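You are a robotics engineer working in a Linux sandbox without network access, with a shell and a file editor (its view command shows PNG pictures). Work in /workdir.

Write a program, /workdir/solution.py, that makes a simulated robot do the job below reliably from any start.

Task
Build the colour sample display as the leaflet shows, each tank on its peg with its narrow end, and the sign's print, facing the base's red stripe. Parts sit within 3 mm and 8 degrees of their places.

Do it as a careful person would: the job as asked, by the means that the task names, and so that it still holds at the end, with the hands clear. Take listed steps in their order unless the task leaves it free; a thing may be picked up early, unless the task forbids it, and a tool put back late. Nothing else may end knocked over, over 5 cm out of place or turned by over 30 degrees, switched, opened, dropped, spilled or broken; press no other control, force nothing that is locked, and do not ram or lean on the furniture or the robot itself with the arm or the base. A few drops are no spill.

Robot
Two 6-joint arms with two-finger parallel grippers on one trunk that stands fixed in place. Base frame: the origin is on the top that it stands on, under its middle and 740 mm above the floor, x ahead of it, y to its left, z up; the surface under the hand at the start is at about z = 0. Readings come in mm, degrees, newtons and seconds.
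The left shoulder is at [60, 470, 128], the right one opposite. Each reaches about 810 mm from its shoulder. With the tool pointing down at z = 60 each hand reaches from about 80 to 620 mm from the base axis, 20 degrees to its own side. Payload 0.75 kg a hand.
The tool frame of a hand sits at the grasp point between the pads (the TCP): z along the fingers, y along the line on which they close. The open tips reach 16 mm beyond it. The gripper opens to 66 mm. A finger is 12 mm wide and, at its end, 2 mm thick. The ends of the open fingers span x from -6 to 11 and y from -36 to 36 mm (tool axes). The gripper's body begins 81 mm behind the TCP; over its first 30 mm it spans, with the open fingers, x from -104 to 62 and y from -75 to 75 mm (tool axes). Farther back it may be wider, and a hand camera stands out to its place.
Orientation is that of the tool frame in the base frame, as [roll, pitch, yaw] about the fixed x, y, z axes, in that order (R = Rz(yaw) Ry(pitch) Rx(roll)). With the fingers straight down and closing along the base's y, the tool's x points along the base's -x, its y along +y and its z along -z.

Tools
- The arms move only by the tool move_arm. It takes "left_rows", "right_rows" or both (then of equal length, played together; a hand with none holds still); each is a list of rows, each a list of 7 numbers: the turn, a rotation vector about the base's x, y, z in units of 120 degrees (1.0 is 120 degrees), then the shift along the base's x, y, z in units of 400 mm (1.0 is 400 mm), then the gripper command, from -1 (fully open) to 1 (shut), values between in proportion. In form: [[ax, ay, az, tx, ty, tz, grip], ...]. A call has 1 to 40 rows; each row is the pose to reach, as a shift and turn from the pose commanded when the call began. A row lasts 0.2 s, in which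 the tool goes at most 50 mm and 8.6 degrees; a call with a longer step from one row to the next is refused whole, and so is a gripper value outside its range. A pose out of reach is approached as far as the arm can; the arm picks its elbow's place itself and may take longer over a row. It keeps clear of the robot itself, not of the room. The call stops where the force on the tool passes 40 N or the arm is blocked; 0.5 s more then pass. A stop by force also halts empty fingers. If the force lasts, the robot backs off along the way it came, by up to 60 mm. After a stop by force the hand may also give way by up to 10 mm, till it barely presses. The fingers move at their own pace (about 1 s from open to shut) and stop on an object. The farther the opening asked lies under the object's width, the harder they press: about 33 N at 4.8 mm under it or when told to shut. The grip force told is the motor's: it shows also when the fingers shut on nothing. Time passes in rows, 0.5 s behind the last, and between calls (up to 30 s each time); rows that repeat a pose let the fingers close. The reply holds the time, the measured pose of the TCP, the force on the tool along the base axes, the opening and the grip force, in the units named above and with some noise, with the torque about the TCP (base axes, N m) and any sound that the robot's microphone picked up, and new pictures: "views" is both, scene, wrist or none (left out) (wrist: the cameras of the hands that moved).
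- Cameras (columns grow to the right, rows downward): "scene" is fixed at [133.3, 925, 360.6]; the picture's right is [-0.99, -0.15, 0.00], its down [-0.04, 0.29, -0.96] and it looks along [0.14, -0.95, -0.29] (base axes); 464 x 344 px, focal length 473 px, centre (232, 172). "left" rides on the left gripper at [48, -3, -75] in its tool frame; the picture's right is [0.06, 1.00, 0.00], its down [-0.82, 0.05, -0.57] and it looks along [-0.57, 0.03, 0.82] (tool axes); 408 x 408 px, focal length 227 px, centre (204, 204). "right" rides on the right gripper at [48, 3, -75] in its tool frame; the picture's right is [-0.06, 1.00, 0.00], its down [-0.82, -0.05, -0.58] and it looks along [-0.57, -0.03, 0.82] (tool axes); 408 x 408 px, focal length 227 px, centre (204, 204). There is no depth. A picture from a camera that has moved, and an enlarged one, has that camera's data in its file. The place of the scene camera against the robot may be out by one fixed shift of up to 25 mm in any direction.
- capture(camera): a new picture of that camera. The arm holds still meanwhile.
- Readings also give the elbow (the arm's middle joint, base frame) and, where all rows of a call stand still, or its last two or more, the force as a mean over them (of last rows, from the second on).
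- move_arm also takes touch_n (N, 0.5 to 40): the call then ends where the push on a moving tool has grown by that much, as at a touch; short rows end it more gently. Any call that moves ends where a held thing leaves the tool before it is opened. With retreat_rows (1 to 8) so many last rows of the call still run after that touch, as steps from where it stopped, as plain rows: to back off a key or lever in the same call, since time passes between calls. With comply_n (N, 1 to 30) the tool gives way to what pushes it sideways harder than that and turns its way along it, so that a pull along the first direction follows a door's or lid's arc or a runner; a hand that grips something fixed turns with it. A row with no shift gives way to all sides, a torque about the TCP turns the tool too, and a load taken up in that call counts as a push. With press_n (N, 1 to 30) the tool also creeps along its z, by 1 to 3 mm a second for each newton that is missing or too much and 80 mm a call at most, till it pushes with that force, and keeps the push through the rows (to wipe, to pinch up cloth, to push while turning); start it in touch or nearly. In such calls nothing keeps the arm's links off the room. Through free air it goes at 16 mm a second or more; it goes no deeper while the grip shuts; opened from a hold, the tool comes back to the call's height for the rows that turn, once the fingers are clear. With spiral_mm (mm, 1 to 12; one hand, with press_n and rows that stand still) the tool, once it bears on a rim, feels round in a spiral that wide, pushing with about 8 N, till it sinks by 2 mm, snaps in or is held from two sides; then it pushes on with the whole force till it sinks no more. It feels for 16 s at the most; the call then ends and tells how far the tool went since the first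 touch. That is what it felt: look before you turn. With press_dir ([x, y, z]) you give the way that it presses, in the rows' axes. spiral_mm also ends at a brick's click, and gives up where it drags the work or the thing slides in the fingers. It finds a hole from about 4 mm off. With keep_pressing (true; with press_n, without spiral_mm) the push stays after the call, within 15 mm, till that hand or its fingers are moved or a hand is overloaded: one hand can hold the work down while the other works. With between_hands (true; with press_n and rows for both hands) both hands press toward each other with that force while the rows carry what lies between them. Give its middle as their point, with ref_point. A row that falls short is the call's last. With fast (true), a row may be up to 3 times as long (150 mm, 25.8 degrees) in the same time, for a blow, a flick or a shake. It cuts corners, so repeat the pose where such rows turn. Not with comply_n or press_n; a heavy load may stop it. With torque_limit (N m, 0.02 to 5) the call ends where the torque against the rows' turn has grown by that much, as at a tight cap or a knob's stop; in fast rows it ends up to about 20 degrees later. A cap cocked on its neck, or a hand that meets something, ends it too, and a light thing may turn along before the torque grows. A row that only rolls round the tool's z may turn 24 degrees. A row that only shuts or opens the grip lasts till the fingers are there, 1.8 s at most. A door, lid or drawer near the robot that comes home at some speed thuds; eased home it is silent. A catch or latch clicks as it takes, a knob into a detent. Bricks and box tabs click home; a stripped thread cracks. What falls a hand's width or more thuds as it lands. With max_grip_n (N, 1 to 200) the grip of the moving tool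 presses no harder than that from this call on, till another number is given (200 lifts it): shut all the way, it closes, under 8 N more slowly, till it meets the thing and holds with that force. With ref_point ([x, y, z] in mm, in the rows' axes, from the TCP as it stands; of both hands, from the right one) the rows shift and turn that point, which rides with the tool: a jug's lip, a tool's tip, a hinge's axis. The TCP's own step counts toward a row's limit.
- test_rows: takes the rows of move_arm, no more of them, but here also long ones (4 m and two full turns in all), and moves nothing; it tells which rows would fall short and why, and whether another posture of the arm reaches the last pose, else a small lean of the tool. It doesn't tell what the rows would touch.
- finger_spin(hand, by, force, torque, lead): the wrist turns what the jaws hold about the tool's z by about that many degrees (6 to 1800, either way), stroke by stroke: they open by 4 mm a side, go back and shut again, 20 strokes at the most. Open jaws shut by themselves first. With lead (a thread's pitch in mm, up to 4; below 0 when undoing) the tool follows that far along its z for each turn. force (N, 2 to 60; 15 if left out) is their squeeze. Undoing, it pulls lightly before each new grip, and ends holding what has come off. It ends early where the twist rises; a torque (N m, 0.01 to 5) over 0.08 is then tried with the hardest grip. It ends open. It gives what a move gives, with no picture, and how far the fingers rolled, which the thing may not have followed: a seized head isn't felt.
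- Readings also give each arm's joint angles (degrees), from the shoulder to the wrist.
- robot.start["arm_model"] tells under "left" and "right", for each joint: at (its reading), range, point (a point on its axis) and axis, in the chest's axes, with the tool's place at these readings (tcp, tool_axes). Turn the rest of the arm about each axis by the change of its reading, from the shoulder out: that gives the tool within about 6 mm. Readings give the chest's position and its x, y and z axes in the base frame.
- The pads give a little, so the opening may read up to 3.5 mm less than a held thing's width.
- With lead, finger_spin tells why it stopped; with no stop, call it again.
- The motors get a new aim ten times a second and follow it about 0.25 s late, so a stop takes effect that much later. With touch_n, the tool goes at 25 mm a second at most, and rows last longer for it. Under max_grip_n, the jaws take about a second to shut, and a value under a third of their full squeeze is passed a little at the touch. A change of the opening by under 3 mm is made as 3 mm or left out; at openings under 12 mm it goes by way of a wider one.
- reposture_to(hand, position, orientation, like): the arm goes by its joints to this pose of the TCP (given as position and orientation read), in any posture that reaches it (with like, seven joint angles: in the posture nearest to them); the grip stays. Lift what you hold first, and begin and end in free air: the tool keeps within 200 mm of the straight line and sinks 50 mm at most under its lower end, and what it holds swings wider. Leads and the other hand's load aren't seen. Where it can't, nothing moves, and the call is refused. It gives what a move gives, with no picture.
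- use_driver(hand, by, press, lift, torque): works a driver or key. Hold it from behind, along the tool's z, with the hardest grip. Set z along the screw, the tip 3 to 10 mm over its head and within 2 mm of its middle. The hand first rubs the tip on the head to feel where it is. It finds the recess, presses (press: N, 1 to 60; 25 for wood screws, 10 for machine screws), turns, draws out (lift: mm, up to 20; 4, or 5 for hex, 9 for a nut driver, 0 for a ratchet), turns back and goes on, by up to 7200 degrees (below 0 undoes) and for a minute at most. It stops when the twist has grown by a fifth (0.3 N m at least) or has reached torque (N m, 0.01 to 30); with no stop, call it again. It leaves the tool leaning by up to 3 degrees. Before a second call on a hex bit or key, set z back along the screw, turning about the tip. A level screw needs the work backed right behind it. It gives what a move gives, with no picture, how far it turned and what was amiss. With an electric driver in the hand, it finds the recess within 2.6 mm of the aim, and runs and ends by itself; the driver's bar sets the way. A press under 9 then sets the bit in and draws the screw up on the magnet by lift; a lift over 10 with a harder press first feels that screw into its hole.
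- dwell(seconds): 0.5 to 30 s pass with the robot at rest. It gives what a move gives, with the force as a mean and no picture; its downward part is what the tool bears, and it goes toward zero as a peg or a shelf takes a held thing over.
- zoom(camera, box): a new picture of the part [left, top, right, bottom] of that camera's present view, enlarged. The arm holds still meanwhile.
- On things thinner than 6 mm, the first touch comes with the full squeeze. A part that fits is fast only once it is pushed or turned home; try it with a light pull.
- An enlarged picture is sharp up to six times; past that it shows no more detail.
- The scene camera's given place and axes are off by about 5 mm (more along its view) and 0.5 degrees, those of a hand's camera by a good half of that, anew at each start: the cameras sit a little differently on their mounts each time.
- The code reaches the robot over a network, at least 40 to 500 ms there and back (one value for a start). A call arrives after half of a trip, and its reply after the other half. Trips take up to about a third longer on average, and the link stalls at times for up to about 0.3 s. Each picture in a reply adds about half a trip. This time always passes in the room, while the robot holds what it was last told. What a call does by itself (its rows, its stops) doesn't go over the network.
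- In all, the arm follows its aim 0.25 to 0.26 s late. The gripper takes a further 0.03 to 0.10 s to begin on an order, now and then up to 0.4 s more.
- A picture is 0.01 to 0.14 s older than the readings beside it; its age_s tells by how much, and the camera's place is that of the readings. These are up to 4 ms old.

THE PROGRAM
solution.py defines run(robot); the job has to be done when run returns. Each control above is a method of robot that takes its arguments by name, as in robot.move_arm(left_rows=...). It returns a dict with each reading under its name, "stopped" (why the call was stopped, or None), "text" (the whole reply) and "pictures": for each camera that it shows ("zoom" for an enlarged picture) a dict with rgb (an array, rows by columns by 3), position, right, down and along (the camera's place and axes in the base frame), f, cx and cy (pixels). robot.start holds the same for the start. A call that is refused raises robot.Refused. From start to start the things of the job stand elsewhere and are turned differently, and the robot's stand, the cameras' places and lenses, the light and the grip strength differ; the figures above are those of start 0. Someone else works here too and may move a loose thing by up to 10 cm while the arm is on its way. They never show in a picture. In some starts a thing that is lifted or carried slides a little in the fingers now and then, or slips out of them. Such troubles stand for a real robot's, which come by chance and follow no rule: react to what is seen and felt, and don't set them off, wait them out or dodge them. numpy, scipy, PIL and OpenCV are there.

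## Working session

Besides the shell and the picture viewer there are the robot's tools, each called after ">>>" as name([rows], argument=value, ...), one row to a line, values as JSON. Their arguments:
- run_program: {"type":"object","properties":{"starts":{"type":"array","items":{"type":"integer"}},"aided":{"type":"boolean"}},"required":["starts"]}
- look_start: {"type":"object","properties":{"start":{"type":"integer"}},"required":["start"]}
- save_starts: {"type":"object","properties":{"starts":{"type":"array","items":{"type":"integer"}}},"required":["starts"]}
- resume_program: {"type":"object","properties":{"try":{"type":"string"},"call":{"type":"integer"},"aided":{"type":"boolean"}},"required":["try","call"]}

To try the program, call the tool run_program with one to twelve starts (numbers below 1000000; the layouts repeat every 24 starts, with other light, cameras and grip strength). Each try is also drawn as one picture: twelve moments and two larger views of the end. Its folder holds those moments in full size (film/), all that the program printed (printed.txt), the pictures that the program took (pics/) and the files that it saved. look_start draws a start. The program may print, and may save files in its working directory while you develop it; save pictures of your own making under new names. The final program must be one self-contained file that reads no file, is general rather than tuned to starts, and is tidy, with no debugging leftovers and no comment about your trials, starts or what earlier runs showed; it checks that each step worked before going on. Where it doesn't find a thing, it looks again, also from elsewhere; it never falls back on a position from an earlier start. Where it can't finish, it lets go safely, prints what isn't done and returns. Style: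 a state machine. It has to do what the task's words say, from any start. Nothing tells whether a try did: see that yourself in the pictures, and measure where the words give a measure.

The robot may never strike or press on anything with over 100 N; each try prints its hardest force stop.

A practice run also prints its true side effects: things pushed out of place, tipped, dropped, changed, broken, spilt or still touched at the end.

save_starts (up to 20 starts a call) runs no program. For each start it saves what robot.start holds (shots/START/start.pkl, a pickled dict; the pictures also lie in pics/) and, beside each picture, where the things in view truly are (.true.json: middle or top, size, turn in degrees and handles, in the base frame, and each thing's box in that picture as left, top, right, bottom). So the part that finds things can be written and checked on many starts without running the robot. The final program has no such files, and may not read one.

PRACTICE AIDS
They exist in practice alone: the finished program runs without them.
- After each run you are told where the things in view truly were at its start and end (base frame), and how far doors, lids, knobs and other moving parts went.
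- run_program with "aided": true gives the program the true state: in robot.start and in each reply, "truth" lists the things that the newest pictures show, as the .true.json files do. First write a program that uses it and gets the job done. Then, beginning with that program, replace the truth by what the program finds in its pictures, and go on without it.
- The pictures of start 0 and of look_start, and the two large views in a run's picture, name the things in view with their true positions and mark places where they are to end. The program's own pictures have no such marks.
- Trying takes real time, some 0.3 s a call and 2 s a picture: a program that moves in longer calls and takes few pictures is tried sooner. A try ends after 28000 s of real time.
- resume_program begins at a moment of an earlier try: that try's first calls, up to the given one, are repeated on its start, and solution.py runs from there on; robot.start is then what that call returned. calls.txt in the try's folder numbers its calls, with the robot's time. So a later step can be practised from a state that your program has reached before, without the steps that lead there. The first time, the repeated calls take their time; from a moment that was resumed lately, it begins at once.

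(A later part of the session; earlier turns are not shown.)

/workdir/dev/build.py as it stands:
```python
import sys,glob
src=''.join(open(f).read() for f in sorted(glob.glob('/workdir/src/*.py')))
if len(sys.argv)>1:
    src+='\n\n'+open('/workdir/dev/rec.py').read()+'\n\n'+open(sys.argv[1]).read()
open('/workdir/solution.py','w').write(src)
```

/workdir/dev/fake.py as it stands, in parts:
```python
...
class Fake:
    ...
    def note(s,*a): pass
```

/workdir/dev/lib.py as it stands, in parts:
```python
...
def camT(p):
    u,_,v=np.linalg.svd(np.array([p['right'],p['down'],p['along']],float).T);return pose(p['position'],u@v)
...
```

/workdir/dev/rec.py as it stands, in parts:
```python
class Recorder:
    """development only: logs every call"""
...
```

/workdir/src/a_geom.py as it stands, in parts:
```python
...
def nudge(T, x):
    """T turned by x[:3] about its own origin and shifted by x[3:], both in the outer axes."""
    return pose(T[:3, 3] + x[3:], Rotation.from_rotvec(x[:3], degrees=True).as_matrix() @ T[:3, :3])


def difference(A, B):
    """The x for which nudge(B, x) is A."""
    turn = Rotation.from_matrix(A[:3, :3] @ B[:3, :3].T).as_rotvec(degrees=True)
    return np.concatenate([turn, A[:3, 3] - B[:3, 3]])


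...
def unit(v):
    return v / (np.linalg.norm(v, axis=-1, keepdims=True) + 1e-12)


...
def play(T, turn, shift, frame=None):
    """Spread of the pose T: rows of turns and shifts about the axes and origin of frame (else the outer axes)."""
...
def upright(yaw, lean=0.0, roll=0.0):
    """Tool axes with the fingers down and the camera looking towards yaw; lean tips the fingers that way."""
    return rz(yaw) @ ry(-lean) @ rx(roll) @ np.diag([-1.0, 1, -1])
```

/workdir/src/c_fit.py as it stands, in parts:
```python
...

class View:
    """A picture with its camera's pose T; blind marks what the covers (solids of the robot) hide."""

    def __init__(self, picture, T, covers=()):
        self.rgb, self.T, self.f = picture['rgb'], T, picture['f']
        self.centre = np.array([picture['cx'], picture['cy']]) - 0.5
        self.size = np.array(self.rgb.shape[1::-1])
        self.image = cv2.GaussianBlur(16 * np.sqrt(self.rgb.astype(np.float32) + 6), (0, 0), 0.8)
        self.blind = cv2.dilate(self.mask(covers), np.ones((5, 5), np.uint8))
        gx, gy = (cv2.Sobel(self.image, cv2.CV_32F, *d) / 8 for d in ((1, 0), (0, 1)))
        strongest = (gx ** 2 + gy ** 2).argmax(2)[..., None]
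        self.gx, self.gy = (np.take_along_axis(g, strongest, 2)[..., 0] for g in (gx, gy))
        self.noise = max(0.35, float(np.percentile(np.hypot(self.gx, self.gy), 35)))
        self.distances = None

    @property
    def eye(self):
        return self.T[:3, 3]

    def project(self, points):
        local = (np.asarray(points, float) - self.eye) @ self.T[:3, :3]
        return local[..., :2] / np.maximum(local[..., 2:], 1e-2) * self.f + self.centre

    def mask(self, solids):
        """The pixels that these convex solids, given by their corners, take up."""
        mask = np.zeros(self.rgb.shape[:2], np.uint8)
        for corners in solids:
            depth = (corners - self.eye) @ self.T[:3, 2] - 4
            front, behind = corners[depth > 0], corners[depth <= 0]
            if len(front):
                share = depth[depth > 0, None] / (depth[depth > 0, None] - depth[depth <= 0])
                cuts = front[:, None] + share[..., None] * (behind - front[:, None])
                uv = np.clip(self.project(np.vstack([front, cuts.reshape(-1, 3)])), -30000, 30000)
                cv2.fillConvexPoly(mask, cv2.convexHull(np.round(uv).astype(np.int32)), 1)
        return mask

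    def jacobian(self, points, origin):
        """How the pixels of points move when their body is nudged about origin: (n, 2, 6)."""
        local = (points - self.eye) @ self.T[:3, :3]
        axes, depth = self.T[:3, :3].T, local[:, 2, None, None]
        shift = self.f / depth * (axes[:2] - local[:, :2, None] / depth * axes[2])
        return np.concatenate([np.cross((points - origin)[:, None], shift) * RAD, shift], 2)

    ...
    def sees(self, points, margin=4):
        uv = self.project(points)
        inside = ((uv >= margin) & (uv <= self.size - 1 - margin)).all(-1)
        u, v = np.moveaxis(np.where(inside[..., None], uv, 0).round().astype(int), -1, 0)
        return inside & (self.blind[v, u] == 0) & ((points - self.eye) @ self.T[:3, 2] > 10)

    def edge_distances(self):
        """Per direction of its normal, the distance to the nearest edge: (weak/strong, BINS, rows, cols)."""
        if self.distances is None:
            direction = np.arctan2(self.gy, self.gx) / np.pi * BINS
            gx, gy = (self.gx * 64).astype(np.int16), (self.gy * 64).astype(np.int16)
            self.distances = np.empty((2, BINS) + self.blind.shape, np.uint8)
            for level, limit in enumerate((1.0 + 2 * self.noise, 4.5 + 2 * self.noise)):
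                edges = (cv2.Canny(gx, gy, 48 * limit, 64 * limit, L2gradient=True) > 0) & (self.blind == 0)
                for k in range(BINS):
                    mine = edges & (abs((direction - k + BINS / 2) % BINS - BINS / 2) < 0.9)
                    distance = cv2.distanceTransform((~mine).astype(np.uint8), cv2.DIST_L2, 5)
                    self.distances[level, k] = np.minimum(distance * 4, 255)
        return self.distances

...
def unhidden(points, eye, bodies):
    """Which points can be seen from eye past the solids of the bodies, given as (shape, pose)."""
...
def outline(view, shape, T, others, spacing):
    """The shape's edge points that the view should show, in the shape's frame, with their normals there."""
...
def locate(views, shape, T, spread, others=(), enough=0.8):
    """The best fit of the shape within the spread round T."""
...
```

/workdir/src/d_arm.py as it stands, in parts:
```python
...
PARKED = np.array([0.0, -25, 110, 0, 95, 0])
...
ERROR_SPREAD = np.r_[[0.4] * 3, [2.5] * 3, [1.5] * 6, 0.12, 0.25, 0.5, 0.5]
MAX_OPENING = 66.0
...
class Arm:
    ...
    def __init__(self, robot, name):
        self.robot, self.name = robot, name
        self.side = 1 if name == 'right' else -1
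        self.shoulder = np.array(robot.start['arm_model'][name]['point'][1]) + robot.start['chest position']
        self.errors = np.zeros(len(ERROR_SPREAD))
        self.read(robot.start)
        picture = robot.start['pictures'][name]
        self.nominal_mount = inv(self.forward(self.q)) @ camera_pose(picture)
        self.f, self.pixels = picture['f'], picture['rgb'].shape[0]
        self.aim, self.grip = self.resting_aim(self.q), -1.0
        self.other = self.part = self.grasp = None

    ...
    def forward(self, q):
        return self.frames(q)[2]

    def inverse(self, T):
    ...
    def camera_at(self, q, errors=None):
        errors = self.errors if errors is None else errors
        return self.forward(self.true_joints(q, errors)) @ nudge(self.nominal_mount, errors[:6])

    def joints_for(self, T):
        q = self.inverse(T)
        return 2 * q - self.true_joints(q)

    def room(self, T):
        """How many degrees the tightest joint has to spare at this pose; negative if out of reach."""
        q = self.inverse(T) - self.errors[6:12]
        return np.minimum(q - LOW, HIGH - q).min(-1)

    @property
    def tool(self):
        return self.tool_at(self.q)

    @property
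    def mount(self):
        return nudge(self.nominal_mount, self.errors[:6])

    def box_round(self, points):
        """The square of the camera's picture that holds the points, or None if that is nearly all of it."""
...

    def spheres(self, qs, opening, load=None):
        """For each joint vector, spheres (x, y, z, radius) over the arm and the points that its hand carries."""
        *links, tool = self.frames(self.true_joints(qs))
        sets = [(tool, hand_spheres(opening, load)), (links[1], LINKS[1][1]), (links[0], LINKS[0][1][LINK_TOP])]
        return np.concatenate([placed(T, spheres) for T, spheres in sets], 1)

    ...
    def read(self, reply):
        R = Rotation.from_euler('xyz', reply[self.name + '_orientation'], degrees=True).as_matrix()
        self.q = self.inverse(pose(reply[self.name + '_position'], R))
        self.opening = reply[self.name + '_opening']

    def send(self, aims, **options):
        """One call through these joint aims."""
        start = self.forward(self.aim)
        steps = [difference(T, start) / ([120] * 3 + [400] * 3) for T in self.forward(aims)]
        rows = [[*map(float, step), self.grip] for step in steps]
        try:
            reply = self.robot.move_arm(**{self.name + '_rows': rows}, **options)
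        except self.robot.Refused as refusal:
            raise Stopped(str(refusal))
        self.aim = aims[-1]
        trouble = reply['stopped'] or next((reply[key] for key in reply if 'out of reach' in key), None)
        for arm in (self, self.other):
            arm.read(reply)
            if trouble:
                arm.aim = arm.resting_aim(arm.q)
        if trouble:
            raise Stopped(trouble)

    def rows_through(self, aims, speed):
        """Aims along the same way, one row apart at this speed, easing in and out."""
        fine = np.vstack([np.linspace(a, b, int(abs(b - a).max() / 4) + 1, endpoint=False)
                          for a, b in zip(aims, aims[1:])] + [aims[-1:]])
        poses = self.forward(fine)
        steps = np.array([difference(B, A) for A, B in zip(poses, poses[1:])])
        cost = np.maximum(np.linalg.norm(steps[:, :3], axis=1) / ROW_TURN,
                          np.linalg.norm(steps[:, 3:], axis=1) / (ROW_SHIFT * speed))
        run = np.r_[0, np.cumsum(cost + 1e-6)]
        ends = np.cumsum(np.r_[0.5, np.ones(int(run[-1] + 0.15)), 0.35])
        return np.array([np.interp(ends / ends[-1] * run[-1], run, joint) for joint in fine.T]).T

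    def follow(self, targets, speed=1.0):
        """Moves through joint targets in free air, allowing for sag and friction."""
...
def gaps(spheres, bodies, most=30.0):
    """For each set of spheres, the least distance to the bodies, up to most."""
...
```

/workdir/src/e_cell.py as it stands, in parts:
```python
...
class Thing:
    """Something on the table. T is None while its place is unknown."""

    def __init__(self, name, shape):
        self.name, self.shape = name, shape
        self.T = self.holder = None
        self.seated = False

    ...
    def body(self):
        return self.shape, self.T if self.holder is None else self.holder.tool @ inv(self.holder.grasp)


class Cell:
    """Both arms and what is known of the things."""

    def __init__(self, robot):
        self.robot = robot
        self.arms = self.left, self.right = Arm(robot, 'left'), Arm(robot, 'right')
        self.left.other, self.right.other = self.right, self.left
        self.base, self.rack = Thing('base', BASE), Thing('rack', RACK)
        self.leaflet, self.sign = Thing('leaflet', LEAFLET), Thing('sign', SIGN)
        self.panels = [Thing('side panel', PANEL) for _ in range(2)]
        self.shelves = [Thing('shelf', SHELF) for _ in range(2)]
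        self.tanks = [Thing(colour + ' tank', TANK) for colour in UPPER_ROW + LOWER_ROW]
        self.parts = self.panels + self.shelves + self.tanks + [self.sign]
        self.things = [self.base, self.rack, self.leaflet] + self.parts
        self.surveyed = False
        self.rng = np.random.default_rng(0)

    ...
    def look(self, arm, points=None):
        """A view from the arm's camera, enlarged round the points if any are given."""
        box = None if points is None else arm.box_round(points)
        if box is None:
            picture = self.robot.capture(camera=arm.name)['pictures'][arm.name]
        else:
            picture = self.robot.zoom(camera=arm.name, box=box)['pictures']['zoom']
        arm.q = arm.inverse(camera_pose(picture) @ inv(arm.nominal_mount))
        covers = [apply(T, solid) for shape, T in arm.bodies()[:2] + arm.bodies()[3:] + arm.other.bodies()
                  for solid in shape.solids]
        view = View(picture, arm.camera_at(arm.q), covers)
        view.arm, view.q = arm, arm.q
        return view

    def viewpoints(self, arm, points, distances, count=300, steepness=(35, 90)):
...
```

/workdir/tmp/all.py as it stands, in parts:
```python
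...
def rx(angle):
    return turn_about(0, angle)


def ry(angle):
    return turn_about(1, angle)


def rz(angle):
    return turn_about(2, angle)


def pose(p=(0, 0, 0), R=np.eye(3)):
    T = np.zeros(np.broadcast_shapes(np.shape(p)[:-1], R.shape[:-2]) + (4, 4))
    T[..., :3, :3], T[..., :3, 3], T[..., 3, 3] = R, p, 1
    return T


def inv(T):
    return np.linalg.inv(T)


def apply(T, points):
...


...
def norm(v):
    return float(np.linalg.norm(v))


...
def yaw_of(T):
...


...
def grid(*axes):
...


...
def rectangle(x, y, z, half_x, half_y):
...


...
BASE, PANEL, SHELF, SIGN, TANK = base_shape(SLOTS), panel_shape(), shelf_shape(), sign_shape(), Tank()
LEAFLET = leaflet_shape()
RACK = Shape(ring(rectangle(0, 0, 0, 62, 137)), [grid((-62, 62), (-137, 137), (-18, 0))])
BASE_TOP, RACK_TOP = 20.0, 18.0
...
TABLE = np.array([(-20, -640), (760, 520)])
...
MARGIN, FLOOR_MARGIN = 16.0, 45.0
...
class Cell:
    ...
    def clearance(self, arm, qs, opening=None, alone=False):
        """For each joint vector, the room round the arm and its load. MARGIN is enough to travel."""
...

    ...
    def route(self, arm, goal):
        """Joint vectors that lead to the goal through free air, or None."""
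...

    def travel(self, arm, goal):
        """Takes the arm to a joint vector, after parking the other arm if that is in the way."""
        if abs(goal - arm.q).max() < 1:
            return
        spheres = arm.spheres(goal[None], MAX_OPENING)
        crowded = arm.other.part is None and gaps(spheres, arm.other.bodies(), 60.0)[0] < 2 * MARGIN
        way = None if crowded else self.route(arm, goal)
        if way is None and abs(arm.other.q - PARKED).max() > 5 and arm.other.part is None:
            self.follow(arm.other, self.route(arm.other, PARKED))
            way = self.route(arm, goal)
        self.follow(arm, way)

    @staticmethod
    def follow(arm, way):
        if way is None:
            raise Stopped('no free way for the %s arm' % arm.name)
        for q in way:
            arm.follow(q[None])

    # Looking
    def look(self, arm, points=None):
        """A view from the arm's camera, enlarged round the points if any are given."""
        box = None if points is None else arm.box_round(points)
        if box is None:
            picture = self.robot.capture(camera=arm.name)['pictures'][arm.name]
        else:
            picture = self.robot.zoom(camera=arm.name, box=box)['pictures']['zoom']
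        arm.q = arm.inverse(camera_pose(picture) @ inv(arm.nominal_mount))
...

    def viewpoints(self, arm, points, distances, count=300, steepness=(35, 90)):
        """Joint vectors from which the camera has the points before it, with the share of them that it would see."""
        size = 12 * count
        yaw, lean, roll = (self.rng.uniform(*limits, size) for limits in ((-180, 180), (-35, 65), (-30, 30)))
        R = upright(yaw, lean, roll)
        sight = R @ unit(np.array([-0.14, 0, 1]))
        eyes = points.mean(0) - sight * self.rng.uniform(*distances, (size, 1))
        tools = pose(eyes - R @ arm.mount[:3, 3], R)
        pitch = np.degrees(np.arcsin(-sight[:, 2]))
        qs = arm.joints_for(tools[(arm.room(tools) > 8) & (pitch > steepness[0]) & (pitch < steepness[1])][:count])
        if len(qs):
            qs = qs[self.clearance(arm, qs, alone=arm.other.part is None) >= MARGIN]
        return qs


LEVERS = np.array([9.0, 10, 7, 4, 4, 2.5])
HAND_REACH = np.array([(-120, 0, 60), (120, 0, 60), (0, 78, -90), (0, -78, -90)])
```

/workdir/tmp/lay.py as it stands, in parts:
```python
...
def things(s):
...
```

View /workdir/tmp/m.png

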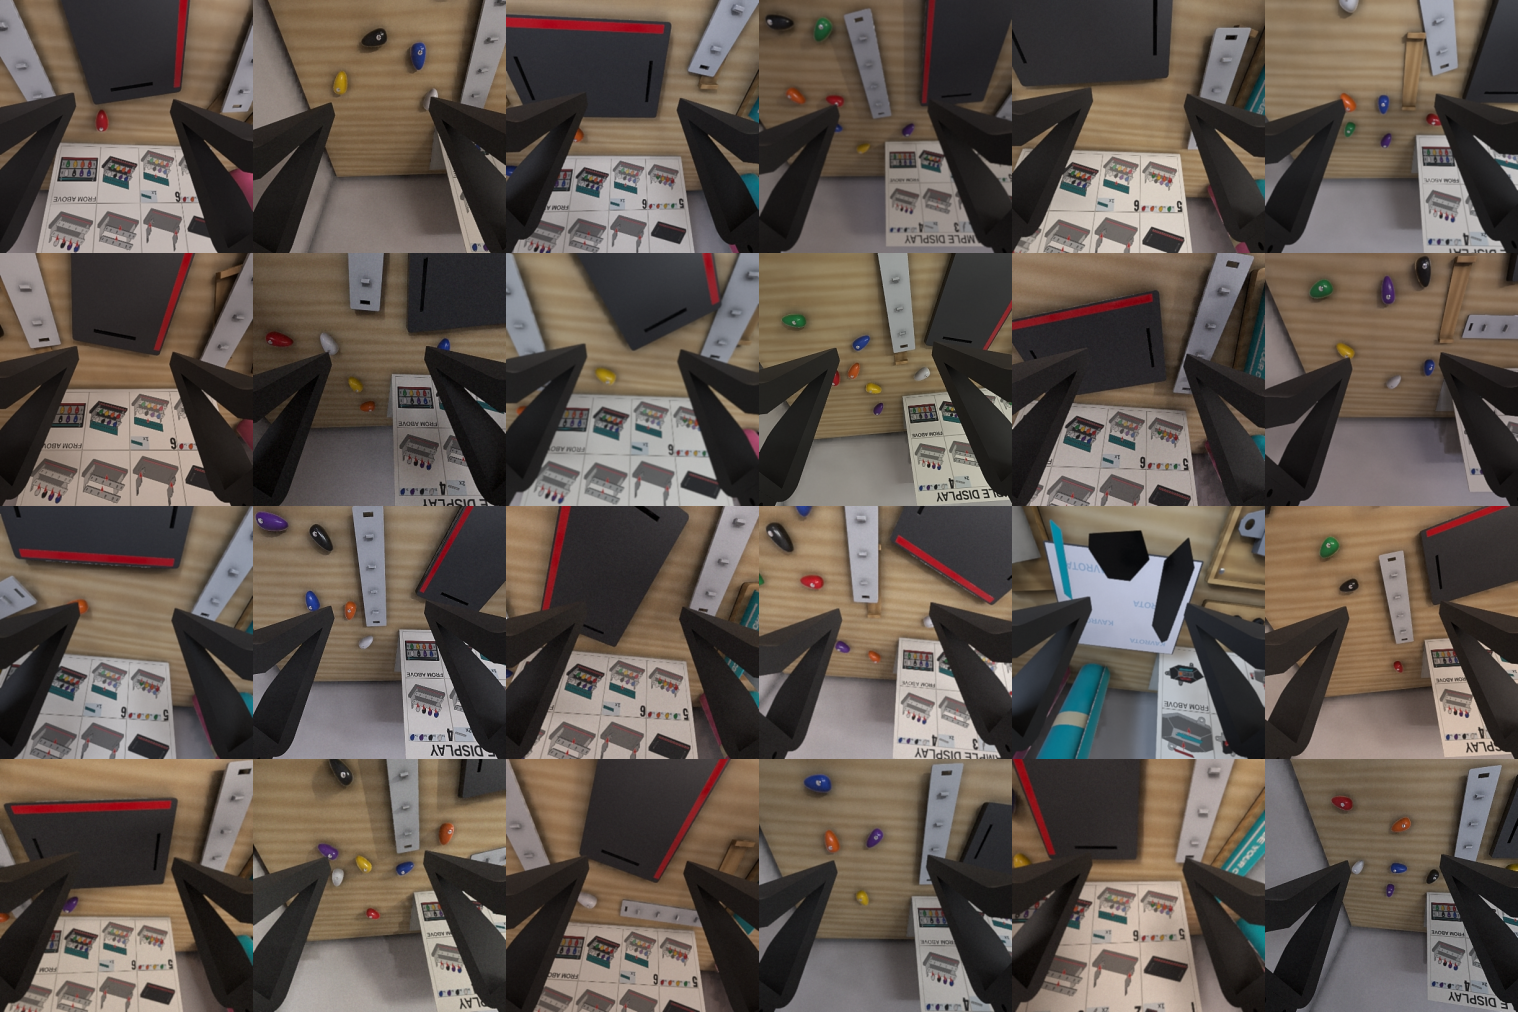

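```bash
cd /workdir && cat > src/e_find.py <<'E'


# ----------------------------------------------------------------------------------------------
# Finding things by their colour. Hues are log(red/green) and log(blue/green), relative to the table's wood.
# ----------------------------------------------------------------------------------------------
HUES = {'wood': (0.02, -0.03), 'grey': (-0.15, 0.27), 'blue': (-0.40, 0.80), 'purple': (0.25, 0.85),
        'red': (0.85, 0.33), 'orange': (0.52, -0.38), 'yellow': (0.05, -0.85), 'green': (-0.78, -0.17),
        'teal': (-0.90, 0.32)}
SHADES = {'black': (-9, -0.35), 'white': (-0.3, 9), 'pale': (-0.6, 9)}


def tones(rgb):
    logs = np.log(cv2.GaussianBlur(rgb.astype(np.float32), (0, 0), 1) + 8)
    return np.dstack([logs[..., 0] - logs[..., 1], logs[..., 2] - logs[..., 1], logs.mean(2)])


def wood_tone(views):
    """How the table looks to the camera that took these views."""
    pixels = np.vstack([tones(view.rgb)[::3, ::3][view.blind[::3, ::3] == 0] for view in views])
    wood = np.median(pixels[abs(pixels[:, 0] - pixels[:, 1] - 0.55) < 0.33], axis=0)
    for _ in range(3):
        wood = np.median(pixels[np.linalg.norm(pixels[:, :2] - wood[:2], axis=1) < 0.12], axis=0)
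    return wood


def coloured(view, colour):
    """The view's pixels of that colour."""
    if view.hues is None:
        tone = tones(view.rgb) - view.arm.wood
        hues = np.array(list(HUES.values()), np.float32)
        view.hues = (tone[..., :2] @ hues.T - (hues ** 2).sum(1) / 2).argmax(2).astype(np.uint8)
        view.shade = tone[..., 2]
    if colour in SHADES:
        return coloured(view, 'grey') & (view.shade > SHADES[colour][0]) & (view.shade < SHADES[colour][1])
    return view.hues == list(HUES).index(colour)


def lying(shape, *turns):
    """The poses in which the shape, so turned, rests on the table with its middle over the origin."""
    return [pose(-R @ shape.middle * (1, 1, 0) - (shape.corners @ R[2]).min() * Z, R) for R in turns]


class Kind:
    """A shape with the poses in which it may rest, and probe points on and round its broadest section."""

    def __init__(self, shape, rests, section, step):
        self.shape, self.rests = shape, np.array(rests)
        steps = np.arange(-300, 300, step)
        points = apply(section, grid(steps, steps, [0]))
        points = points[np.random.default_rng(0).permutation(len(points))]
        distances = shape.distances(points)
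        self.inside = points[distances < -1][:50]
        self.around = points[(distances > 3 * step) & (distances < 5 * step)][:50]


def hunt(views, kind, colour, things, area, rng, rests=None):
    """Poses within the area at which the kind covers pixels of the colour and no more, as (contrast, pose)."""
    rests, maps, seeds = kind.rests if rests is None else np.array(rests), [], []
    for view in views:
        mine = coloured(view, colour)
        hidden = view.mask([solid for thing in things for solid in thing.solids()])
        alike = view.mask([solid for thing in things for solid in thing.solids(colour)])
        unknown = (view.blind | cv2.dilate(alike, np.ones((5, 5), np.uint8)) | hidden & ~mine) > 0
        mine = cv2.morphologyEx((mine & ~unknown).astype(np.uint8), cv2.MORPH_OPEN, np.ones((2, 2), np.uint8))
        layers = cv2.GaussianBlur(np.dstack([mine, ~unknown]).astype(np.float32), (0, 0), 1.2)
        layers[[0, -1]] = layers[:, [0, -1]] = 0
        maps.append((view, layers))
        rays = view.rays(np.argwhere(mine)[:, ::-1])
        seeds.append(np.c_[np.broadcast_to(view.eye, rays.shape), rays][rays[:, 2] < -0.2])
    seeds = np.vstack(seeds)
    if not len(seeds):
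        return []

    def poses(guesses):
        return pose(guesses[:, :3] * (1, 1, 0), rz(guesses[:, 2])) @ rests[guesses[:, 3].astype(int)]

    def contrast(guesses):
        points = apply(poses(guesses), np.vstack([kind.inside, kind.around])).astype(np.float32)
        sums = 0
        for view, layers in maps:
            local = (points - view.eye.astype(np.float32)) @ view.T[:3, :3].astype(np.float32)
            scale = np.float32(view.f) / np.maximum(local[..., 2], 1)
            u, v = (local[..., k] * scale + np.float32(view.centre[k]) for k in range(2))
            sums = sums + cv2.remap(layers, u, v, cv2.INTER_LINEAR)
        inside, around = (part.mean(1) for part in np.split(sums, [len(kind.inside)], 1))
        return inside[:, 0] / (inside[:, 1] + 0.25) - around[:, 0] / (around[:, 1] + 0.05)

    def leaders(guesses, count, apart):
        guesses = guesses[((guesses[:, :2] > area[0]) & (guesses[:, :2] < area[1])).all(1)]
        if not len(guesses):
            return guesses
        guesses, chosen = guesses[np.argsort(-contrast(guesses))], []
        while len(guesses) and len(chosen) < count:
            chosen.append(guesses[0])
            gap = guesses - guesses[0]
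            turn = abs((gap[:, 2] + 180) % 360 - 180)
            guesses = guesses[(np.hypot(gap[:, 0], gap[:, 1]) > apart) | (turn > 40) | (gap[:, 3] != 0)]
        return np.array(chosen)

    count, size = 6000, norm(kind.shape.box[0] - kind.shape.middle)
    guesses = np.c_[np.zeros((count, 2)), rng.uniform(-180, 180, count), rng.integers(len(rests), size=count)]
    points = np.einsum('nij,nj->ni', poses(guesses)[:, :3], np.c_[rng.choice(kind.inside, count), np.ones(count)])
    eyes, rays = np.split(rng.choice(seeds, count), 2, 1)
    guesses[:, :2] = (eyes + rays * (points - eyes)[:, 2:] / rays[:, 2:] - points)[:, :2]
    for step in np.geomspace(0.3, 0.02, 7):
        guesses = leaders(guesses, 12, 0.4 * size)
        jitter = rng.standard_normal((len(guesses), 50, 4)) * [step * size, step * size, step * 60, 0]
        guesses = np.vstack([guesses, (guesses[:, None] + jitter * rng.random((50, 1))).reshape(-1, 4)])
    guesses = leaders(guesses, 6, 0.4 * size)
    return list(zip(contrast(guesses), poses(guesses))) if len(guesses) else []


STRIPE = rectangle(0, -78.6, 0.5, 129, 6)
SLANT = np.degrees(np.arctan2(261, 183))
KINDS = {
    BASE: Kind(BASE, [pose(BASE_TOP * Z)], pose(-5 * Z), 3),
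    LEAFLET: Kind(LEAFLET, [pose((0, -95, 0))], pose((0, 93, 132), rx(SLANT)), 4),
    SHELF: Kind(SHELF, [pose(6 * Z), pose(22 * Z)], pose(-3 * Z), 2.5),
    PANEL: Kind(PANEL, lying(PANEL, ry(90), ry(-90)), pose(R=ry(90)), 2),
    SIGN: Kind(SIGN, lying(SIGN, rx(90), rx(-90)), pose(R=rx(90)), 2),
    TANK: Kind(TANK, [np.eye(4)], pose(11 * Z), 1.6)}
E
git -C /workdir status >/dev/null 2>&1; mv src/e_cell.py src/f_cell.py
python3 - <<'E'
p='/workdir/src/c_fit.py';s=open(p).read()
s=s.replace('''    """A picture with its camera's pose T; blind marks what the covers (solids of the robot) hide."""

    def __init__(self, picture, T, covers=()):
        self.rgb, self.T, self.f = picture['rgb'], T, picture['f']
''','''    """A picture from an arm's camera, whose pose is T; blind marks what the robot itself hides."""

    def __init__(self, picture, arm):
        self.arm, self.q, self.T = arm, arm.q, arm.camera_at(arm.q)
        self.rgb, self.f = picture['rgb'], picture['f']
''')
s=s.replace('''        self.blind = cv2.dilate(self.mask(covers), np.ones((5, 5), np.uint8))
''','''        self.blind = cv2.dilate(self.mask(arm.covers()), np.ones((5, 5), np.uint8))
''')
s=s.replace("        self.distances = None\n","        self.distances = self.hues = self.shade = None\n")
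open(p,'w').write(s)
p='/workdir/src/d_arm.py';s=open(p).read()
s=s.replace('''    def spheres(self, qs''','''    def covers(self):
        """The solids of the robot that may be in this arm's picture."""
        bodies = self.bodies()
        return [apply(T, solid) for shape, T in bodies[:2] + bodies[3:] + self.other.bodies() for solid in shape.solids]

    def spheres(self, qs''')
s=s.replace("self.other = self.part = self.grasp = None","self.other = self.part = self.grasp = self.wood = None")
open(p,'w').write(s)
p='/workdir/src/f_cell.py';s=open(p).read()
s=s.replace('''        covers = [apply(T, solid) for shape, T in arm.bodies()[:2] + arm.bodies()[3:] + arm.other.bodies()
                  for solid in shape.solids]
        view = View(picture, arm.camera_at(arm.q), covers)
        view.arm, view.q = arm, arm.q
        return view
''','''        return View(picture, arm)
''')
s=s.replace('''    def __init__(self, name, shape):
        self.name, self.shape = name, shape
''','''    def __init__(self, name, shape, colour):
        self.name, self.shape, self.colour = name, shape, colour
''')
s=s.replace('''inv(self.holder.grasp)

''','''inv(self.holder.grasp)

    def solids(self, colour=None):
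        """Its solids; given a colour, only those that may show it."""
        shape, T = self.body
        greys = {colour, self.colour}
        if colour is None or shape is LEAFLET or colour == self.colour or 'pale' in greys and greys <= set(SHADES):
            return [apply(T, solid) for solid in shape.solids]
        return [apply(T, STRIPE)] * (shape is BASE and colour == 'red')

''',1)
s=s.replace('''Thing('base', BASE), Thing('rack', RACK)''','''Thing('base', BASE, 'black'), Thing('rack', RACK, 'wood')''')
s=s.replace('''Thing('leaflet', LEAFLET), Thing('sign', SIGN)''','''Thing('leaflet', LEAFLET, 'white'), Thing('sign', SIGN, 'teal')''')
s=s.replace("Thing('side panel', PANEL)","Thing('side panel', PANEL, 'pale')").replace("Thing('shelf', SHELF)","Thing('shelf', SHELF, 'white')").replace("Thing(colour + ' tank', TANK)","Thing(colour + ' tank', TANK, colour)")
open(p,'w').write(s)
E
cat >> dev/fake.py <<'E'
def mkview(c,p,name,opening=66,other_q=None,other_opening=66):
    a=c.left if name=='left' else c.right
    a.q=a.inverse(camT(p)@inv(a.nominal_mount));a.opening=opening
    if other_q is not None: a.other.q,a.other.opening=other_q,other_opening
    return View(p,a)
E
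cat > tmp/q.py <<'E'
import sys;sys.path.insert(0,'dev')
from fake import *
import lay
ims=[]
for s in range(24):
    f=Fake(s);c=Cell(f);tr=lay.things(s);b=[t for t in tr if 'base' in t['name']][0];out=[]
    v=mkview(c,f.start['pictures']['left'],'left');c.left.wood=wood_tone([v]);t=time.time()
    H=hunt([v],KINDS[BASE],'black',[],TABLE,c.rng)
    H2=hunt([v],KINDS[LEAFLET],'white',[],np.array([(400,-300),(800,300)]),c.rng)
    l=[t_ for t_ in tr if 'leaflet' in t_['name']]
    print(s,b['centre'][:2],b['yaw'],[(round(float(k),2),T[:2,3].round().tolist(),round(yaw_of(T))) for k,T in H[:2]],'| L',[(t_['centre'][:2],t_['yaw']) for t_ in l],[(round(float(k),2),apply(T,[0,95,0])[:2].round().tolist(),round(yaw_of(T))) for k,T in H2[:1]],round(time.time()-t,2))
E
python3 tmp/q.py
```

```text
0 [227.0, 12.0] -170.0 [(0.71, [230.0, -5.0], 12), (0.68, [222.0, -14.0], -163)] | L [] [(0.67, [582.0, 9.0], -81)] 0.24
1 [311.0, 57.0] -82.0 [(0.75, [322.0, 56.0], 96), (0.75, [316.0, 54.0], -83)] | L [([655.0, -35.0], -88.0)] [(0.65, [644.0, -14.0], -67)] 0.34
2 [326.0, -72.0] -91.0 [(0.77, [321.0, -69.0], 94), (0.72, [325.0, -70.0], -88)] | L [] [(0.63, [569.0, 92.0], -104)] 0.32
3 [277.0, -36.0] 4.0 [(0.69, [295.0, -16.0], 10), (0.66, [288.0, -35.0], -166)] | L [] [(0.66, [630.0, 78.0], -122)] 0.35
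4 [298.0, -23.0] -83.0 [(0.73, [316.0, -23.0], -77), (0.71, [318.0, -13.0], 115)] | L [] [(0.63, [611.0, 143.0], -97)] 0.37
5 [304.0, 12.0] 178.0 [(0.73, [294.0, 4.0], -5), (0.71, [289.0, -7.0], 175)] | L [] [(0.66, [598.0, 59.0], -111)] 0.34
6 [271.0, 43.0] 168.0 [(0.68, [278.0, 44.0], -16), (0.62, [305.0, 25.0], 175)] | L [] [(0.66, [576.0, -9.0], -102)] 0.35
7 [271.0, 36.0] -87.0 [(0.72, [276.0, 37.0], 85), (0.72, [275.0, 30.0], -93)] | L [] [(0.67, [603.0, 167.0], -102)] 0.33
8 [256.0, 36.0] -149.0 [(0.64, [269.0, 34.0], -138), (0.64, [266.0, 36.0], 28)] | L [] [(0.68, [653.0, 39.0], -97)] 0.33
9 [273.0, 15.0] 165.0 [(0.68, [294.0, 28.0], -14), (0.66, [303.0, 16.0], 171)] | L [] [(0.65, [641.0, 100.0], -90)] 0.33
10 [416.0, -7.0] -77.0 [(0.72, [430.0, -14.0], 104), (0.66, [431.0, -17.0], -77)] | L [([659.0, 9.0], -93.0)] [(0.63, [651.0, 47.0], -73)] 0.32
11 [216.0, -5.0] 105.0 [(0.51, [219.0, -6.0], -73), (0.42, [198.0, -80.0], 21)] | L [([646.0, 17.0], -89.0)] [(0.69, [652.0, 43.0], -88)] 0.34
12 [253.0, -3.0] 94.0 [(0.62, [256.0, 36.0], -87), (0.54, [235.0, 28.0], 90)] | L [] [(0.57, [491.0, 132.0], 87)] 0.36
13 [279.0, 34.0] -23.0 [(0.72, [292.0, 32.0], -28), (0.69, [313.0, 19.0], 153)] | L [([591.0, 71.0], -93.0)] [(0.67, [590.0, 116.0], -83)] 0.36
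14 [359.0, 4.0] -22.0 [(0.76, [367.0, 9.0], 155), (0.72, [366.0, 11.0], -25)] | L [] [(0.65, [604.0, 43.0], -95)] 0.34
15 [271.0, -20.0] 63.0 [(0.67, [272.0, -25.0], 70), (0.63, [260.0, -33.0], -117)] | L [] [(0.72, [659.0, 86.0], -87)] 0.35
16 [276.0, -3.0] 48.0 [(0.26, [288.0, 516.0], 65), (0.26, [292.0, 518.0], -120)] | L [] [(0.07, [481.0, 293.0], 165)] 0.16
17 [293.0, 31.0] -80.0 [(0.75, [310.0, 20.0], -80), (0.74, [308.0, 25.0], 95)] | L [([641.0, 89.0], -94.0)] [(0.68, [609.0, 44.0], -101)] 0.38
18 [358.0, -23.0] -85.0 [(0.73, [350.0, -37.0], 98), (0.69, [354.0, -39.0], -85)] | L [] [(0.63, [577.0, 91.0], -103)] 0.33
19 [213.0, -20.0] -82.0 [(0.72, [227.0, -1.0], -83), (0.71, [225.0, 1.0], 95)] | L [] [(0.66, [553.0, -10.0], -70)] 0.39
20 [242.0, 7.0] 163.0 [(0.73, [258.0, 14.0], -22), (0.72, [254.0, 4.0], 165)] | L [] [(0.68, [547.0, 43.0], -86)] 0.37
21 [377.0, 57.0] 84.0 [(0.76, [376.0, 52.0], -94), (0.75, [368.0, 54.0], 84)] | L [([621.0, 8.0], -90.0)] [(0.67, [599.0, 79.0], -88)] 0.33
22 [276.0, 61.0] 0.0 [(0.71, [262.0, 62.0], -7), (0.68, [265.0, 43.0], -172)] | L [([581.0, 52.0], -90.0)] [(0.63, [565.0, 89.0], -73)] 0.33
23 [326.0, -53.0] -89.0 [(0.32, [382.0, 517.0], 44), (0.28, [284.0, 516.0], -143)] | L [] [(0.37, [427.0, 208.0], -82)] 0.23
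```

```bash
cd /workdir && python3 - <<'E'
def sub(p,a,b,n=1):
    s=open(p).read();assert a in s,(p,a);open(p,'w').write(s.replace(a,b,n))
p='src/a_geom.py'
sub(p,'''    turn = Rotation.from_matrix(A[:3, :3] @ B[:3, :3].T).as_rotvec(degrees=True)
    return np.concatenate([turn, A[:3, 3] - B[:3, 3]])''','''    turn = Rotation.from_matrix(A[..., :3, :3] @ np.swapaxes(B[..., :3, :3], -1, -2)).as_rotvec(degrees=True)
    return np.concatenate([turn, A[..., :3, 3] - B[..., :3, 3]], -1)''')
p='src/c_fit.py';s=open(p).read()
a=s.index('class View:');b=s.index('    @property\n    def eye')
s=s[:a]+'''class Camera:
    """An arm's camera at the joint vector q: its pose T, and as blind what the robot itself hides."""

    def __init__(self, arm, q, picture=None):
        picture = picture or arm.robot.start['pictures'][arm.name]
        self.arm, self.q, self.T, self.f = arm, q, arm.camera_at(q), picture['f']
        self.centre = np.array([picture['cx'], picture['cy']]) - 0.5
        self.size = np.array(picture['rgb'].shape[1::-1])
        self.blind = cv2.dilate(self.mask(arm.covers(q)), np.ones((5, 5), np.uint8))

'''+s[b:]
s=s.replace("mask = np.zeros(self.rgb.shape[:2], np.uint8)","mask = np.zeros(self.size[::-1], np.uint8)")
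s=s.replace('''    def edge_distances(self):''','''
class View(Camera):
    """A camera with the picture that it has just taken."""

    def __init__(self, arm, picture):
        super().__init__(arm, arm.q, picture)
        self.rgb = picture['rgb']
        self.image = cv2.GaussianBlur(16 * np.sqrt(self.rgb.astype(np.float32) + 6), (0, 0), 0.8)
        gx, gy = (cv2.Sobel(self.image, cv2.CV_32F, *d) / 8 for d in ((1, 0), (0, 1)))
        strongest = (gx ** 2 + gy ** 2).argmax(2)[..., None]
        self.gx, self.gy = (np.take_along_axis(g, strongest, 2)[..., 0] for g in (gx, gy))
        self.noise = max(0.35, float(np.percentile(np.hypot(self.gx, self.gy), 35)))
        self.distances = self.hues = self.shade = None

    def edge_distances(self):''')
open(p,'w').write(s)
p='src/d_arm.py'
sub(p,'''    def covers(self):
        """The solids of the robot that may be in this arm's picture."""
        bodies = self.bodies()''','''    def covers(self, q):
        """The solids of the robot that may be in this arm's picture."""
        bodies = self.bodies(q)''')
sub(p,'''        steps = np.array([difference(B, A) for A, B in zip(poses, poses[1:])])''','''        steps = difference(poses[1:], poses[:-1])''')
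sub(p,'''        start = self.forward(self.aim)
        steps = [difference(T, start) / ([120] * 3 + [400] * 3) for T in self.forward(aims)]''','''        steps = difference(self.forward(aims), self.forward(self.aim)) / ([120] * 3 + [400] * 3)''')
sub(p,"        self.f, self.pixels = picture['f'], picture['rgb'].shape[0]\n","        self.f, self.pixels = picture['f'], len(picture['rgb'])\n")
p='src/e_find.py'
sub(p,'''    def __init__(self, shape, rests, section, step):
        self.shape, self.rests = shape, np.array(rests)
        steps = np.arange(-300, 300, step)
        points = apply(section, grid(steps, steps, [0]))
        points = points[np.random.default_rng(0).permutation(len(points))]
        distances = shape.distances(points)
        self.inside = points[distances < -1][:50]
        self.around = points[(distances > 3 * step) & (distances < 5 * step)][:50]
''','''    def __init__(self, shape, rests, section, step):
        self.shape, self.rests = shape, np.array(rests)
        steps = np.arange(-70, 71) * step
        points = apply(section, grid(steps, steps, [0]))
        solid = (shape.distances(points) < 0).reshape(len(steps), -1).astype(np.uint8)
        order = np.random.default_rng(0).permutation(len(points))
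        inward, outward = (cv2.distanceTransform(mask, cv2.DIST_L2, 3).ravel()[order] for mask in (solid, 1 - solid))
        points = points[order]
        self.inside = np.vstack([points[inward > 3.5][:20], points[(inward > 1.5) & (inward < 3.5)][:30]])
        self.around = points[(outward > 2) & (outward < 4.5)][:50]
''')
p='src/f_cell.py';s=open(p).read()
s=s.replace("return View(picture, arm)","return View(arm, picture)")
a=s.index('    def viewpoints(');b=s.index('LEVERS = np')
s=s[:a]+'''    def viewpoints(self, arm, targets, distances, count):
        """Free joint vectors from which the camera has one of the target points before it, at such a distance."""
        size = 3000
        yaw, lean, roll = (self.rng.uniform(*limits, size) for limits in ((-180, 180), (-40, 65), (-35, 35)))
        R = upright(yaw, lean, roll)
        sight = R @ unit(np.array([-0.15, 0, 1]))
        eyes = self.rng.choice(targets, size) - sight * self.rng.uniform(*distances, (size, 1))
        tools = pose(eyes - R @ arm.mount[:3, 3], R)
        tools = tools[arm.room(tools) > 7][:3 * count]
        if not len(tools):
            return []
        qs = arm.joints_for(tools)
        qs = qs[np.argsort(effort(qs - arm.q) * self.rng.random(len(qs)))][:2 * count]
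        return qs[self.clearance(arm, qs, alone=arm.other.part is None) >= MARGIN][:count]

    def look_from_best(self, arm, qs, worth, points=None):
        """Looks from the viewpoint whose camera is worth most, given the way there. None if none can be reached."""
        values = np.array([worth(Camera(arm, q)) / (1 + effort(q - arm.q) / 25) for q in qs])
        for k in np.argsort(-values)[:4]:
            if values[k] > 0 and self.travel(arm, qs[k]):
                return self.look(arm, points)
        return None


def effort(turns):
    """Roughly the seconds that such turns of the joints take."""
    return np.linalg.norm(turns * [1.2, 1.3, 1.1, 1, 1, 1], axis=-1) / 40


'''+s[b:]
a=s.index('    def travel(');b=s.index('    # Looking')
s=s[:a]+'''    def travel(self, arm, goal):
        """Takes the arm to a joint vector, after parking the other arm if that is in the way. False if it can't."""
        if abs(goal - arm.q).max() < 1:
            return True
        crowded = gaps(arm.spheres(goal[None], MAX_OPENING), arm.other.bodies(), 60.0)[0] < 2 * MARGIN
        way = None if crowded and arm.other.part is None else self.route(arm, goal)
        if way is None and arm.other.part is None and abs(arm.other.q - PARKED).max() > 5:
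            for q in self.route(arm.other, PARKED) or []:
                arm.other.follow(q[None])
            way = self.route(arm, goal)
        for q in way or []:
            arm.follow(q[None])
        return way is not None

'''+s[b:]
open(p,'w').write(s)
E
cat > src/g_calibrate.py <<'E'


# ----------------------------------------------------------------------------------------------
# Calibration: the base, seen from many postures, shows how the cameras and joints differ from their readings
# ----------------------------------------------------------------------------------------------
BASE_SPREAD = np.array([0.1, 0.1, 30, 100, 100, 0.5])
SIGHTING_NOISE = np.diag([0.07] * 3 + [0.35] * 3) ** 2


class Calibration:
    """Estimates the errors of both arms and the base's pose; z holds them in units of their spreads."""

    def __init__(self, arms, base):
        self.arms, self.first_guess = arms, base
        self.z = np.zeros(2 * len(ERROR_SPREAD) + 6)
        self.covariance = np.eye(len(self.z))
        self.sightings = {arm: [] for arm in arms}

    def base(self, z=None):
        return nudge(self.first_guess, (self.z if z is None else z)[-6:] * BASE_SPREAD)

    def errors(self, arm, z):
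        return z[:-6].reshape(2, -1)[self.arms.index(arm)] * ERROR_SPREAD

    def misses(self, z, arm, qs, seen):
        return difference(arm.camera_at(qs, self.errors(arm, z)) @ seen, self.base(z))

    def doubt(self, arm, qs):
        """For each joint vector, the covariance of where the base will appear."""
        seen = inv(arm.camera_at(qs)) @ self.base()
        J = np.stack([100 * self.misses(self.z + 0.01 * e, arm, qs, seen) for e in np.eye(len(self.z))], -1)
        return J @ self.covariance @ np.swapaxes(J, 1, 2) + SIGHTING_NOISE

    def add(self, view, fit):
        def residuals(z):
            return np.concatenate([np.einsum('nij,nj->ni', weights, self.misses(z, arm, qs, seen)).ravel()
                                   for arm, (qs, seen, weights) in stacked] + [z])

        weight = np.linalg.cholesky(np.linalg.inv(fit.covariance + SIGHTING_NOISE)).T
        self.sightings[view.arm].append((view.q, inv(view.T) @ fit.T, weight))
        stacked = [(arm, [np.array(column) for column in zip(*rows)]) for arm, rows in self.sightings.items() if rows]
        solution = least_squares(residuals, self.z, loss='soft_l1', f_scale=2.0, ftol=1e-4, max_nfev=25)
        self.z, self.covariance = solution.x, np.linalg.inv(solution.jac.T @ solution.jac)
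        for arm in self.arms:
            arm.errors = self.errors(arm, self.z)
E
cat > src/h_scout.py <<'E'


# ----------------------------------------------------------------------------------------------
# Scouting: surveying the table, and finding and measuring the things on it
# ----------------------------------------------------------------------------------------------
SPOTS = grid(np.arange(0, 760, 30), np.arange(-630, 470, 30), [15])
HALF_TURN = pose(R=rz(180))


class Scout:
    def __init__(self, cell):
        self.cell = cell
        self.views = []

    def explore(self, arm, worth):
        """Looks over the spots that are worth most, and marks down those that were seen."""
        def seen(camera):
            ways = SPOTS - camera.eye
            ranges = np.linalg.norm(ways, axis=1)
            return camera.sees(SPOTS, 10) * np.clip(2.4 * -ways[:, 2] / ranges - 1.1, 0, 1) * (ranges < 650)

        cell = self.cell
        near = worth * (np.linalg.norm(SPOTS - arm.shoulder, axis=1) < 720) + 1e-9
        targets = cell.rng.choice(SPOTS, 200, p=near / near.sum())
        qs = cell.viewpoints(arm, targets, (330, 520), 70)
        view = cell.look_from_best(arm, qs, lambda camera: seen(camera) @ worth)
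        if view is not None:
            worth *= 1 - 0.8 * seen(view) * unhidden(SPOTS + 15 * Z, view.eye, cell.bodies())
            self.views.append(view)
        return view

    def survey(self, arm, count):
        worth = np.clip(1 - arm.side * SPOTS[:, 1] / 150, 0, 1)[:] if False else np.clip(1 - arm.side * SPOTS[:, 1] / 150, 0, 1)
        views = [view for view in (self.explore(arm, worth) for _ in range(count)) if view is not None]
        arm.wood = wood_tone(views)
        return views

    def sight_base(self, view):
        """The base's fit in this one view, without any knowledge of its place; None if it doesn't show."""
        fits = []
        for contrast, T in hunt([view], KINDS[BASE], 'black', [], TABLE, self.cell.rng)[:2]:
            for guess in (T, T @ HALF_TURN):
                stripe = apply(guess, grid(range(-110, 111, 20), range(-95, -60, 4), [0]))
                if contrast > 0.3 and share_of(view, 'red', stripe) > 0.12:
                    fits.append(locate([view], BASE, guess, play(guess, (2.5, 2.5, 4), 9)))
        best = max(fits, key=lambda fit: fit.score, default=None)
        return best if best is not None and best.quality > 0.65 and best.found > 80 else None

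    def calibrate(self, arm, calibration, count):
        cell = self.cell
        for _ in range(2 * count):
            if len(calibration.sightings[arm]) >= count:
                return True
            base = calibration.base()
            qs = cell.viewpoints(arm, base[None, :3, 3], (235, 380), 60)
            doubts = dict(zip(map(bytes, qs), calibration.doubt(arm, qs)))

            def worth(camera):
                covariance = expected_covariance(camera, BASE, base, []) + SIGHTING_NOISE
                whole = camera.sees(apply(base, KINDS[BASE].inside)).mean()
                return whole * np.linalg.slogdet(np.eye(6) + np.linalg.solve(covariance, doubts[bytes(camera.q)]))[1]

            view = cell.look_from_best(arm, qs, worth)
            if view is None:
                continue
            self.views.append(view)
            spread = np.linalg.cholesky(calibration.doubt(arm, view.q[None])[0]).T
            fit = locate([view], BASE, base, 1.3 * spread)
            if fit.quality < 0.65:
                fit = self.sight_base(view)
            print(arm.name, None if fit is None else (round(fit.quality, 2), difference(fit.T, base)))
            if fit is not None:
                calibration.add(view, fit)
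        return False


def share_of(view, colour, points):
    """The share of the points in view that have this colour."""
    u, v = view.project(points[view.sees(points)]).round().astype(int).T
    return coloured(view, colour)[v, u].sum() / (len(u) + 1)


def expected_covariance(camera, shape, T, others):
    """How well a picture from this camera would give the shape's pose."""
    points, normals = outline(camera, shape, T, others, 6)
    J = np.einsum('ni,nij->nj', normals, camera.jacobian(apply(T, points), T[:3, 3]))
    return np.linalg.inv(J.T @ J + 0.01 * np.eye(6))
E
sed -i 's/worth = np.clip(1 - arm.side \* SPOTS\[:, 1\] \/ 150, 0, 1)\[:\] if False else /worth = /' src/h_scout.py
python3 - <<'E'
p='/workdir/src/h_scout.py';s=open(p).read()
s=s.replace("worth = np.clip(1 - arm.side * SPOTS[:, 1] / 150, 0, 1)","worth = np.clip(1 - arm.side * SPOTS[:, 1] / 120, 0, 1)")
open(p,'w').write(s)
p='/workdir/dev/fake.py';s=open(p).read();s=s.replace('View(p,a)','View(a,p)');open(p,'w').write(s)
E
cat > dev/x4.py <<'E'
import time
np.set_printoptions(precision=2,suppress=True,linewidth=200)
def run(robot):
    robot=Recorder(robot);c=Cell(robot);s=Scout(c);look=c.look
    def noted(arm,points=None):
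        v=look(arm,points);robot.note('view',arm.name,v.q,arm.opening,arm.other.q,arm.other.opening);return v
    c.look=noted;cal=None
    for arm in c.arms:
        c.travel(arm.other,PARKED) if arm is c.right else 0
        t=time.process_time();views=s.survey(arm,6);print('survey',time.process_time()-t)
        if cal is None:
            fits=[(f.score,k,f) for k,f in enumerate(map(s.sight_base,views)) if f is not None];print([(round(a),k) for a,k,f in fits])
            if not fits: return
            _,k,f=max(fits);cal=Calibration(c.arms,pose(f.T[:3,3]*(1,1,0)+20*Z,rz(yaw_of(f.T))));cal.add(views[k],f)
        s.calibrate(arm,cal,9);print('cal',time.process_time()-t,arm.errors)
    robot.note('cal',c.left.errors,c.right.errors,cal.base(),c.left.wood,c.right.wood);print(cal.base()[:3,3],yaw_of(cal.base()))
E
python3 dev/build.py dev/x4.py; cat > tmp/q.py <<'E'
import sys;sys.path.insert(0,'dev')
from fake import *
f=Fake(0);c=Cell(f);s=Scout(c);t=time.time()
for arm in c.arms:
    if arm is c.right: c.travel(c.left,PARKED)
    worth=np.clip(1 - arm.side * SPOTS[:, 1] / 120, 0, 1);w0=worth.copy()
    for k in range(6):
        v=s.explore(arm,worth);print(arm.name,arm.tool[:3,3],(worth.sum()/w0.sum()).round(2),f.calls,f.rows,round(time.time()-t,1))
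    print(((worth>.8*w0)&(w0==1)).reshape(26,-1).sum(1))
cal=Calibration(c.arms,pose((227,12,20),rz(-170)));s.calibrate(c.right,cal,1);print(time.time()-t)
E
python3 tmp/q.py
```

```text
left [289.27 147.64 373.2 ] 0.54 1 10 0.4
left [471.92 390.96 378.54] 0.26 2 24 0.9
left [396.93 292.63 360.95] 0.15 3 29 1.4
left [267.78 377.61 346.46] 0.11 4 35 1.7
left [339.82 220.56 364.74] 0.08 5 41 2.1
left [ 79.95 132.42 354.51] 0.06 6 50 2.5
[0 1 1 1 1 0 0 0 0 0 0 0 0 0 0 0 0 0 0 0 0 0 0 0 0 0]
right [ 334.03 -278.69  310.57] 0.68 8 73 2.9
right [ 310.41 -183.13  334.37] 0.47 9 79 3.3
right [ 384.6  -410.27  370.32] 0.29 10 87 3.7
right [ 524.03 -350.81  325.67] 0.2 11 97 4.1
right [ 213.5  -282.41  371.95] 0.15 12 107 4.4
right [ 229.07 -433.78  232.21] 0.13 13 129 4.7
[5 5 4 3 3 1 0 0 0 0 0 0 0 0 0 0 0 0 0 0 0 0 0 0 0 1]Traceback (most recent call last):
  File "/workdir/tmp/q.py", line 10, in <module>
    cal=Calibration(c.arms,pose((227,12,20),rz(-170)));s.calibrate(c.right,cal,1);print(time.time()-t)
                                                       ~~~~~~~~~~~^^^^^^^^^^^^^^^
  File "/workdir/tmp/all.py", line 1201, in calibrate
    fit = self.sight_base(view)
  File "/workdir/tmp/all.py", line 1172, in sight_base
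    for contrast, T in hunt([view], KINDS[BASE], 'black', [], TABLE, self.cell.rng)[:2]:
                       ~~~~^^^^^^^^^^^^^^^^^^^^^^^^^^^^^^^^^^^^^^^^^^^^^^^^^^^^^^^^
  File "/workdir/tmp/all.py", line 861, in hunt
    mine = coloured(view, colour)
  File "/workdir/tmp/all.py", line 828, in coloured
    tone = tones(view.rgb) - view.arm.wood
           ~~~~~~~~~~~~~~~~^~~~~~~~~~~~~~~
TypeError: unsupported operand type(s) for -: 'float' and 'NoneType'
```

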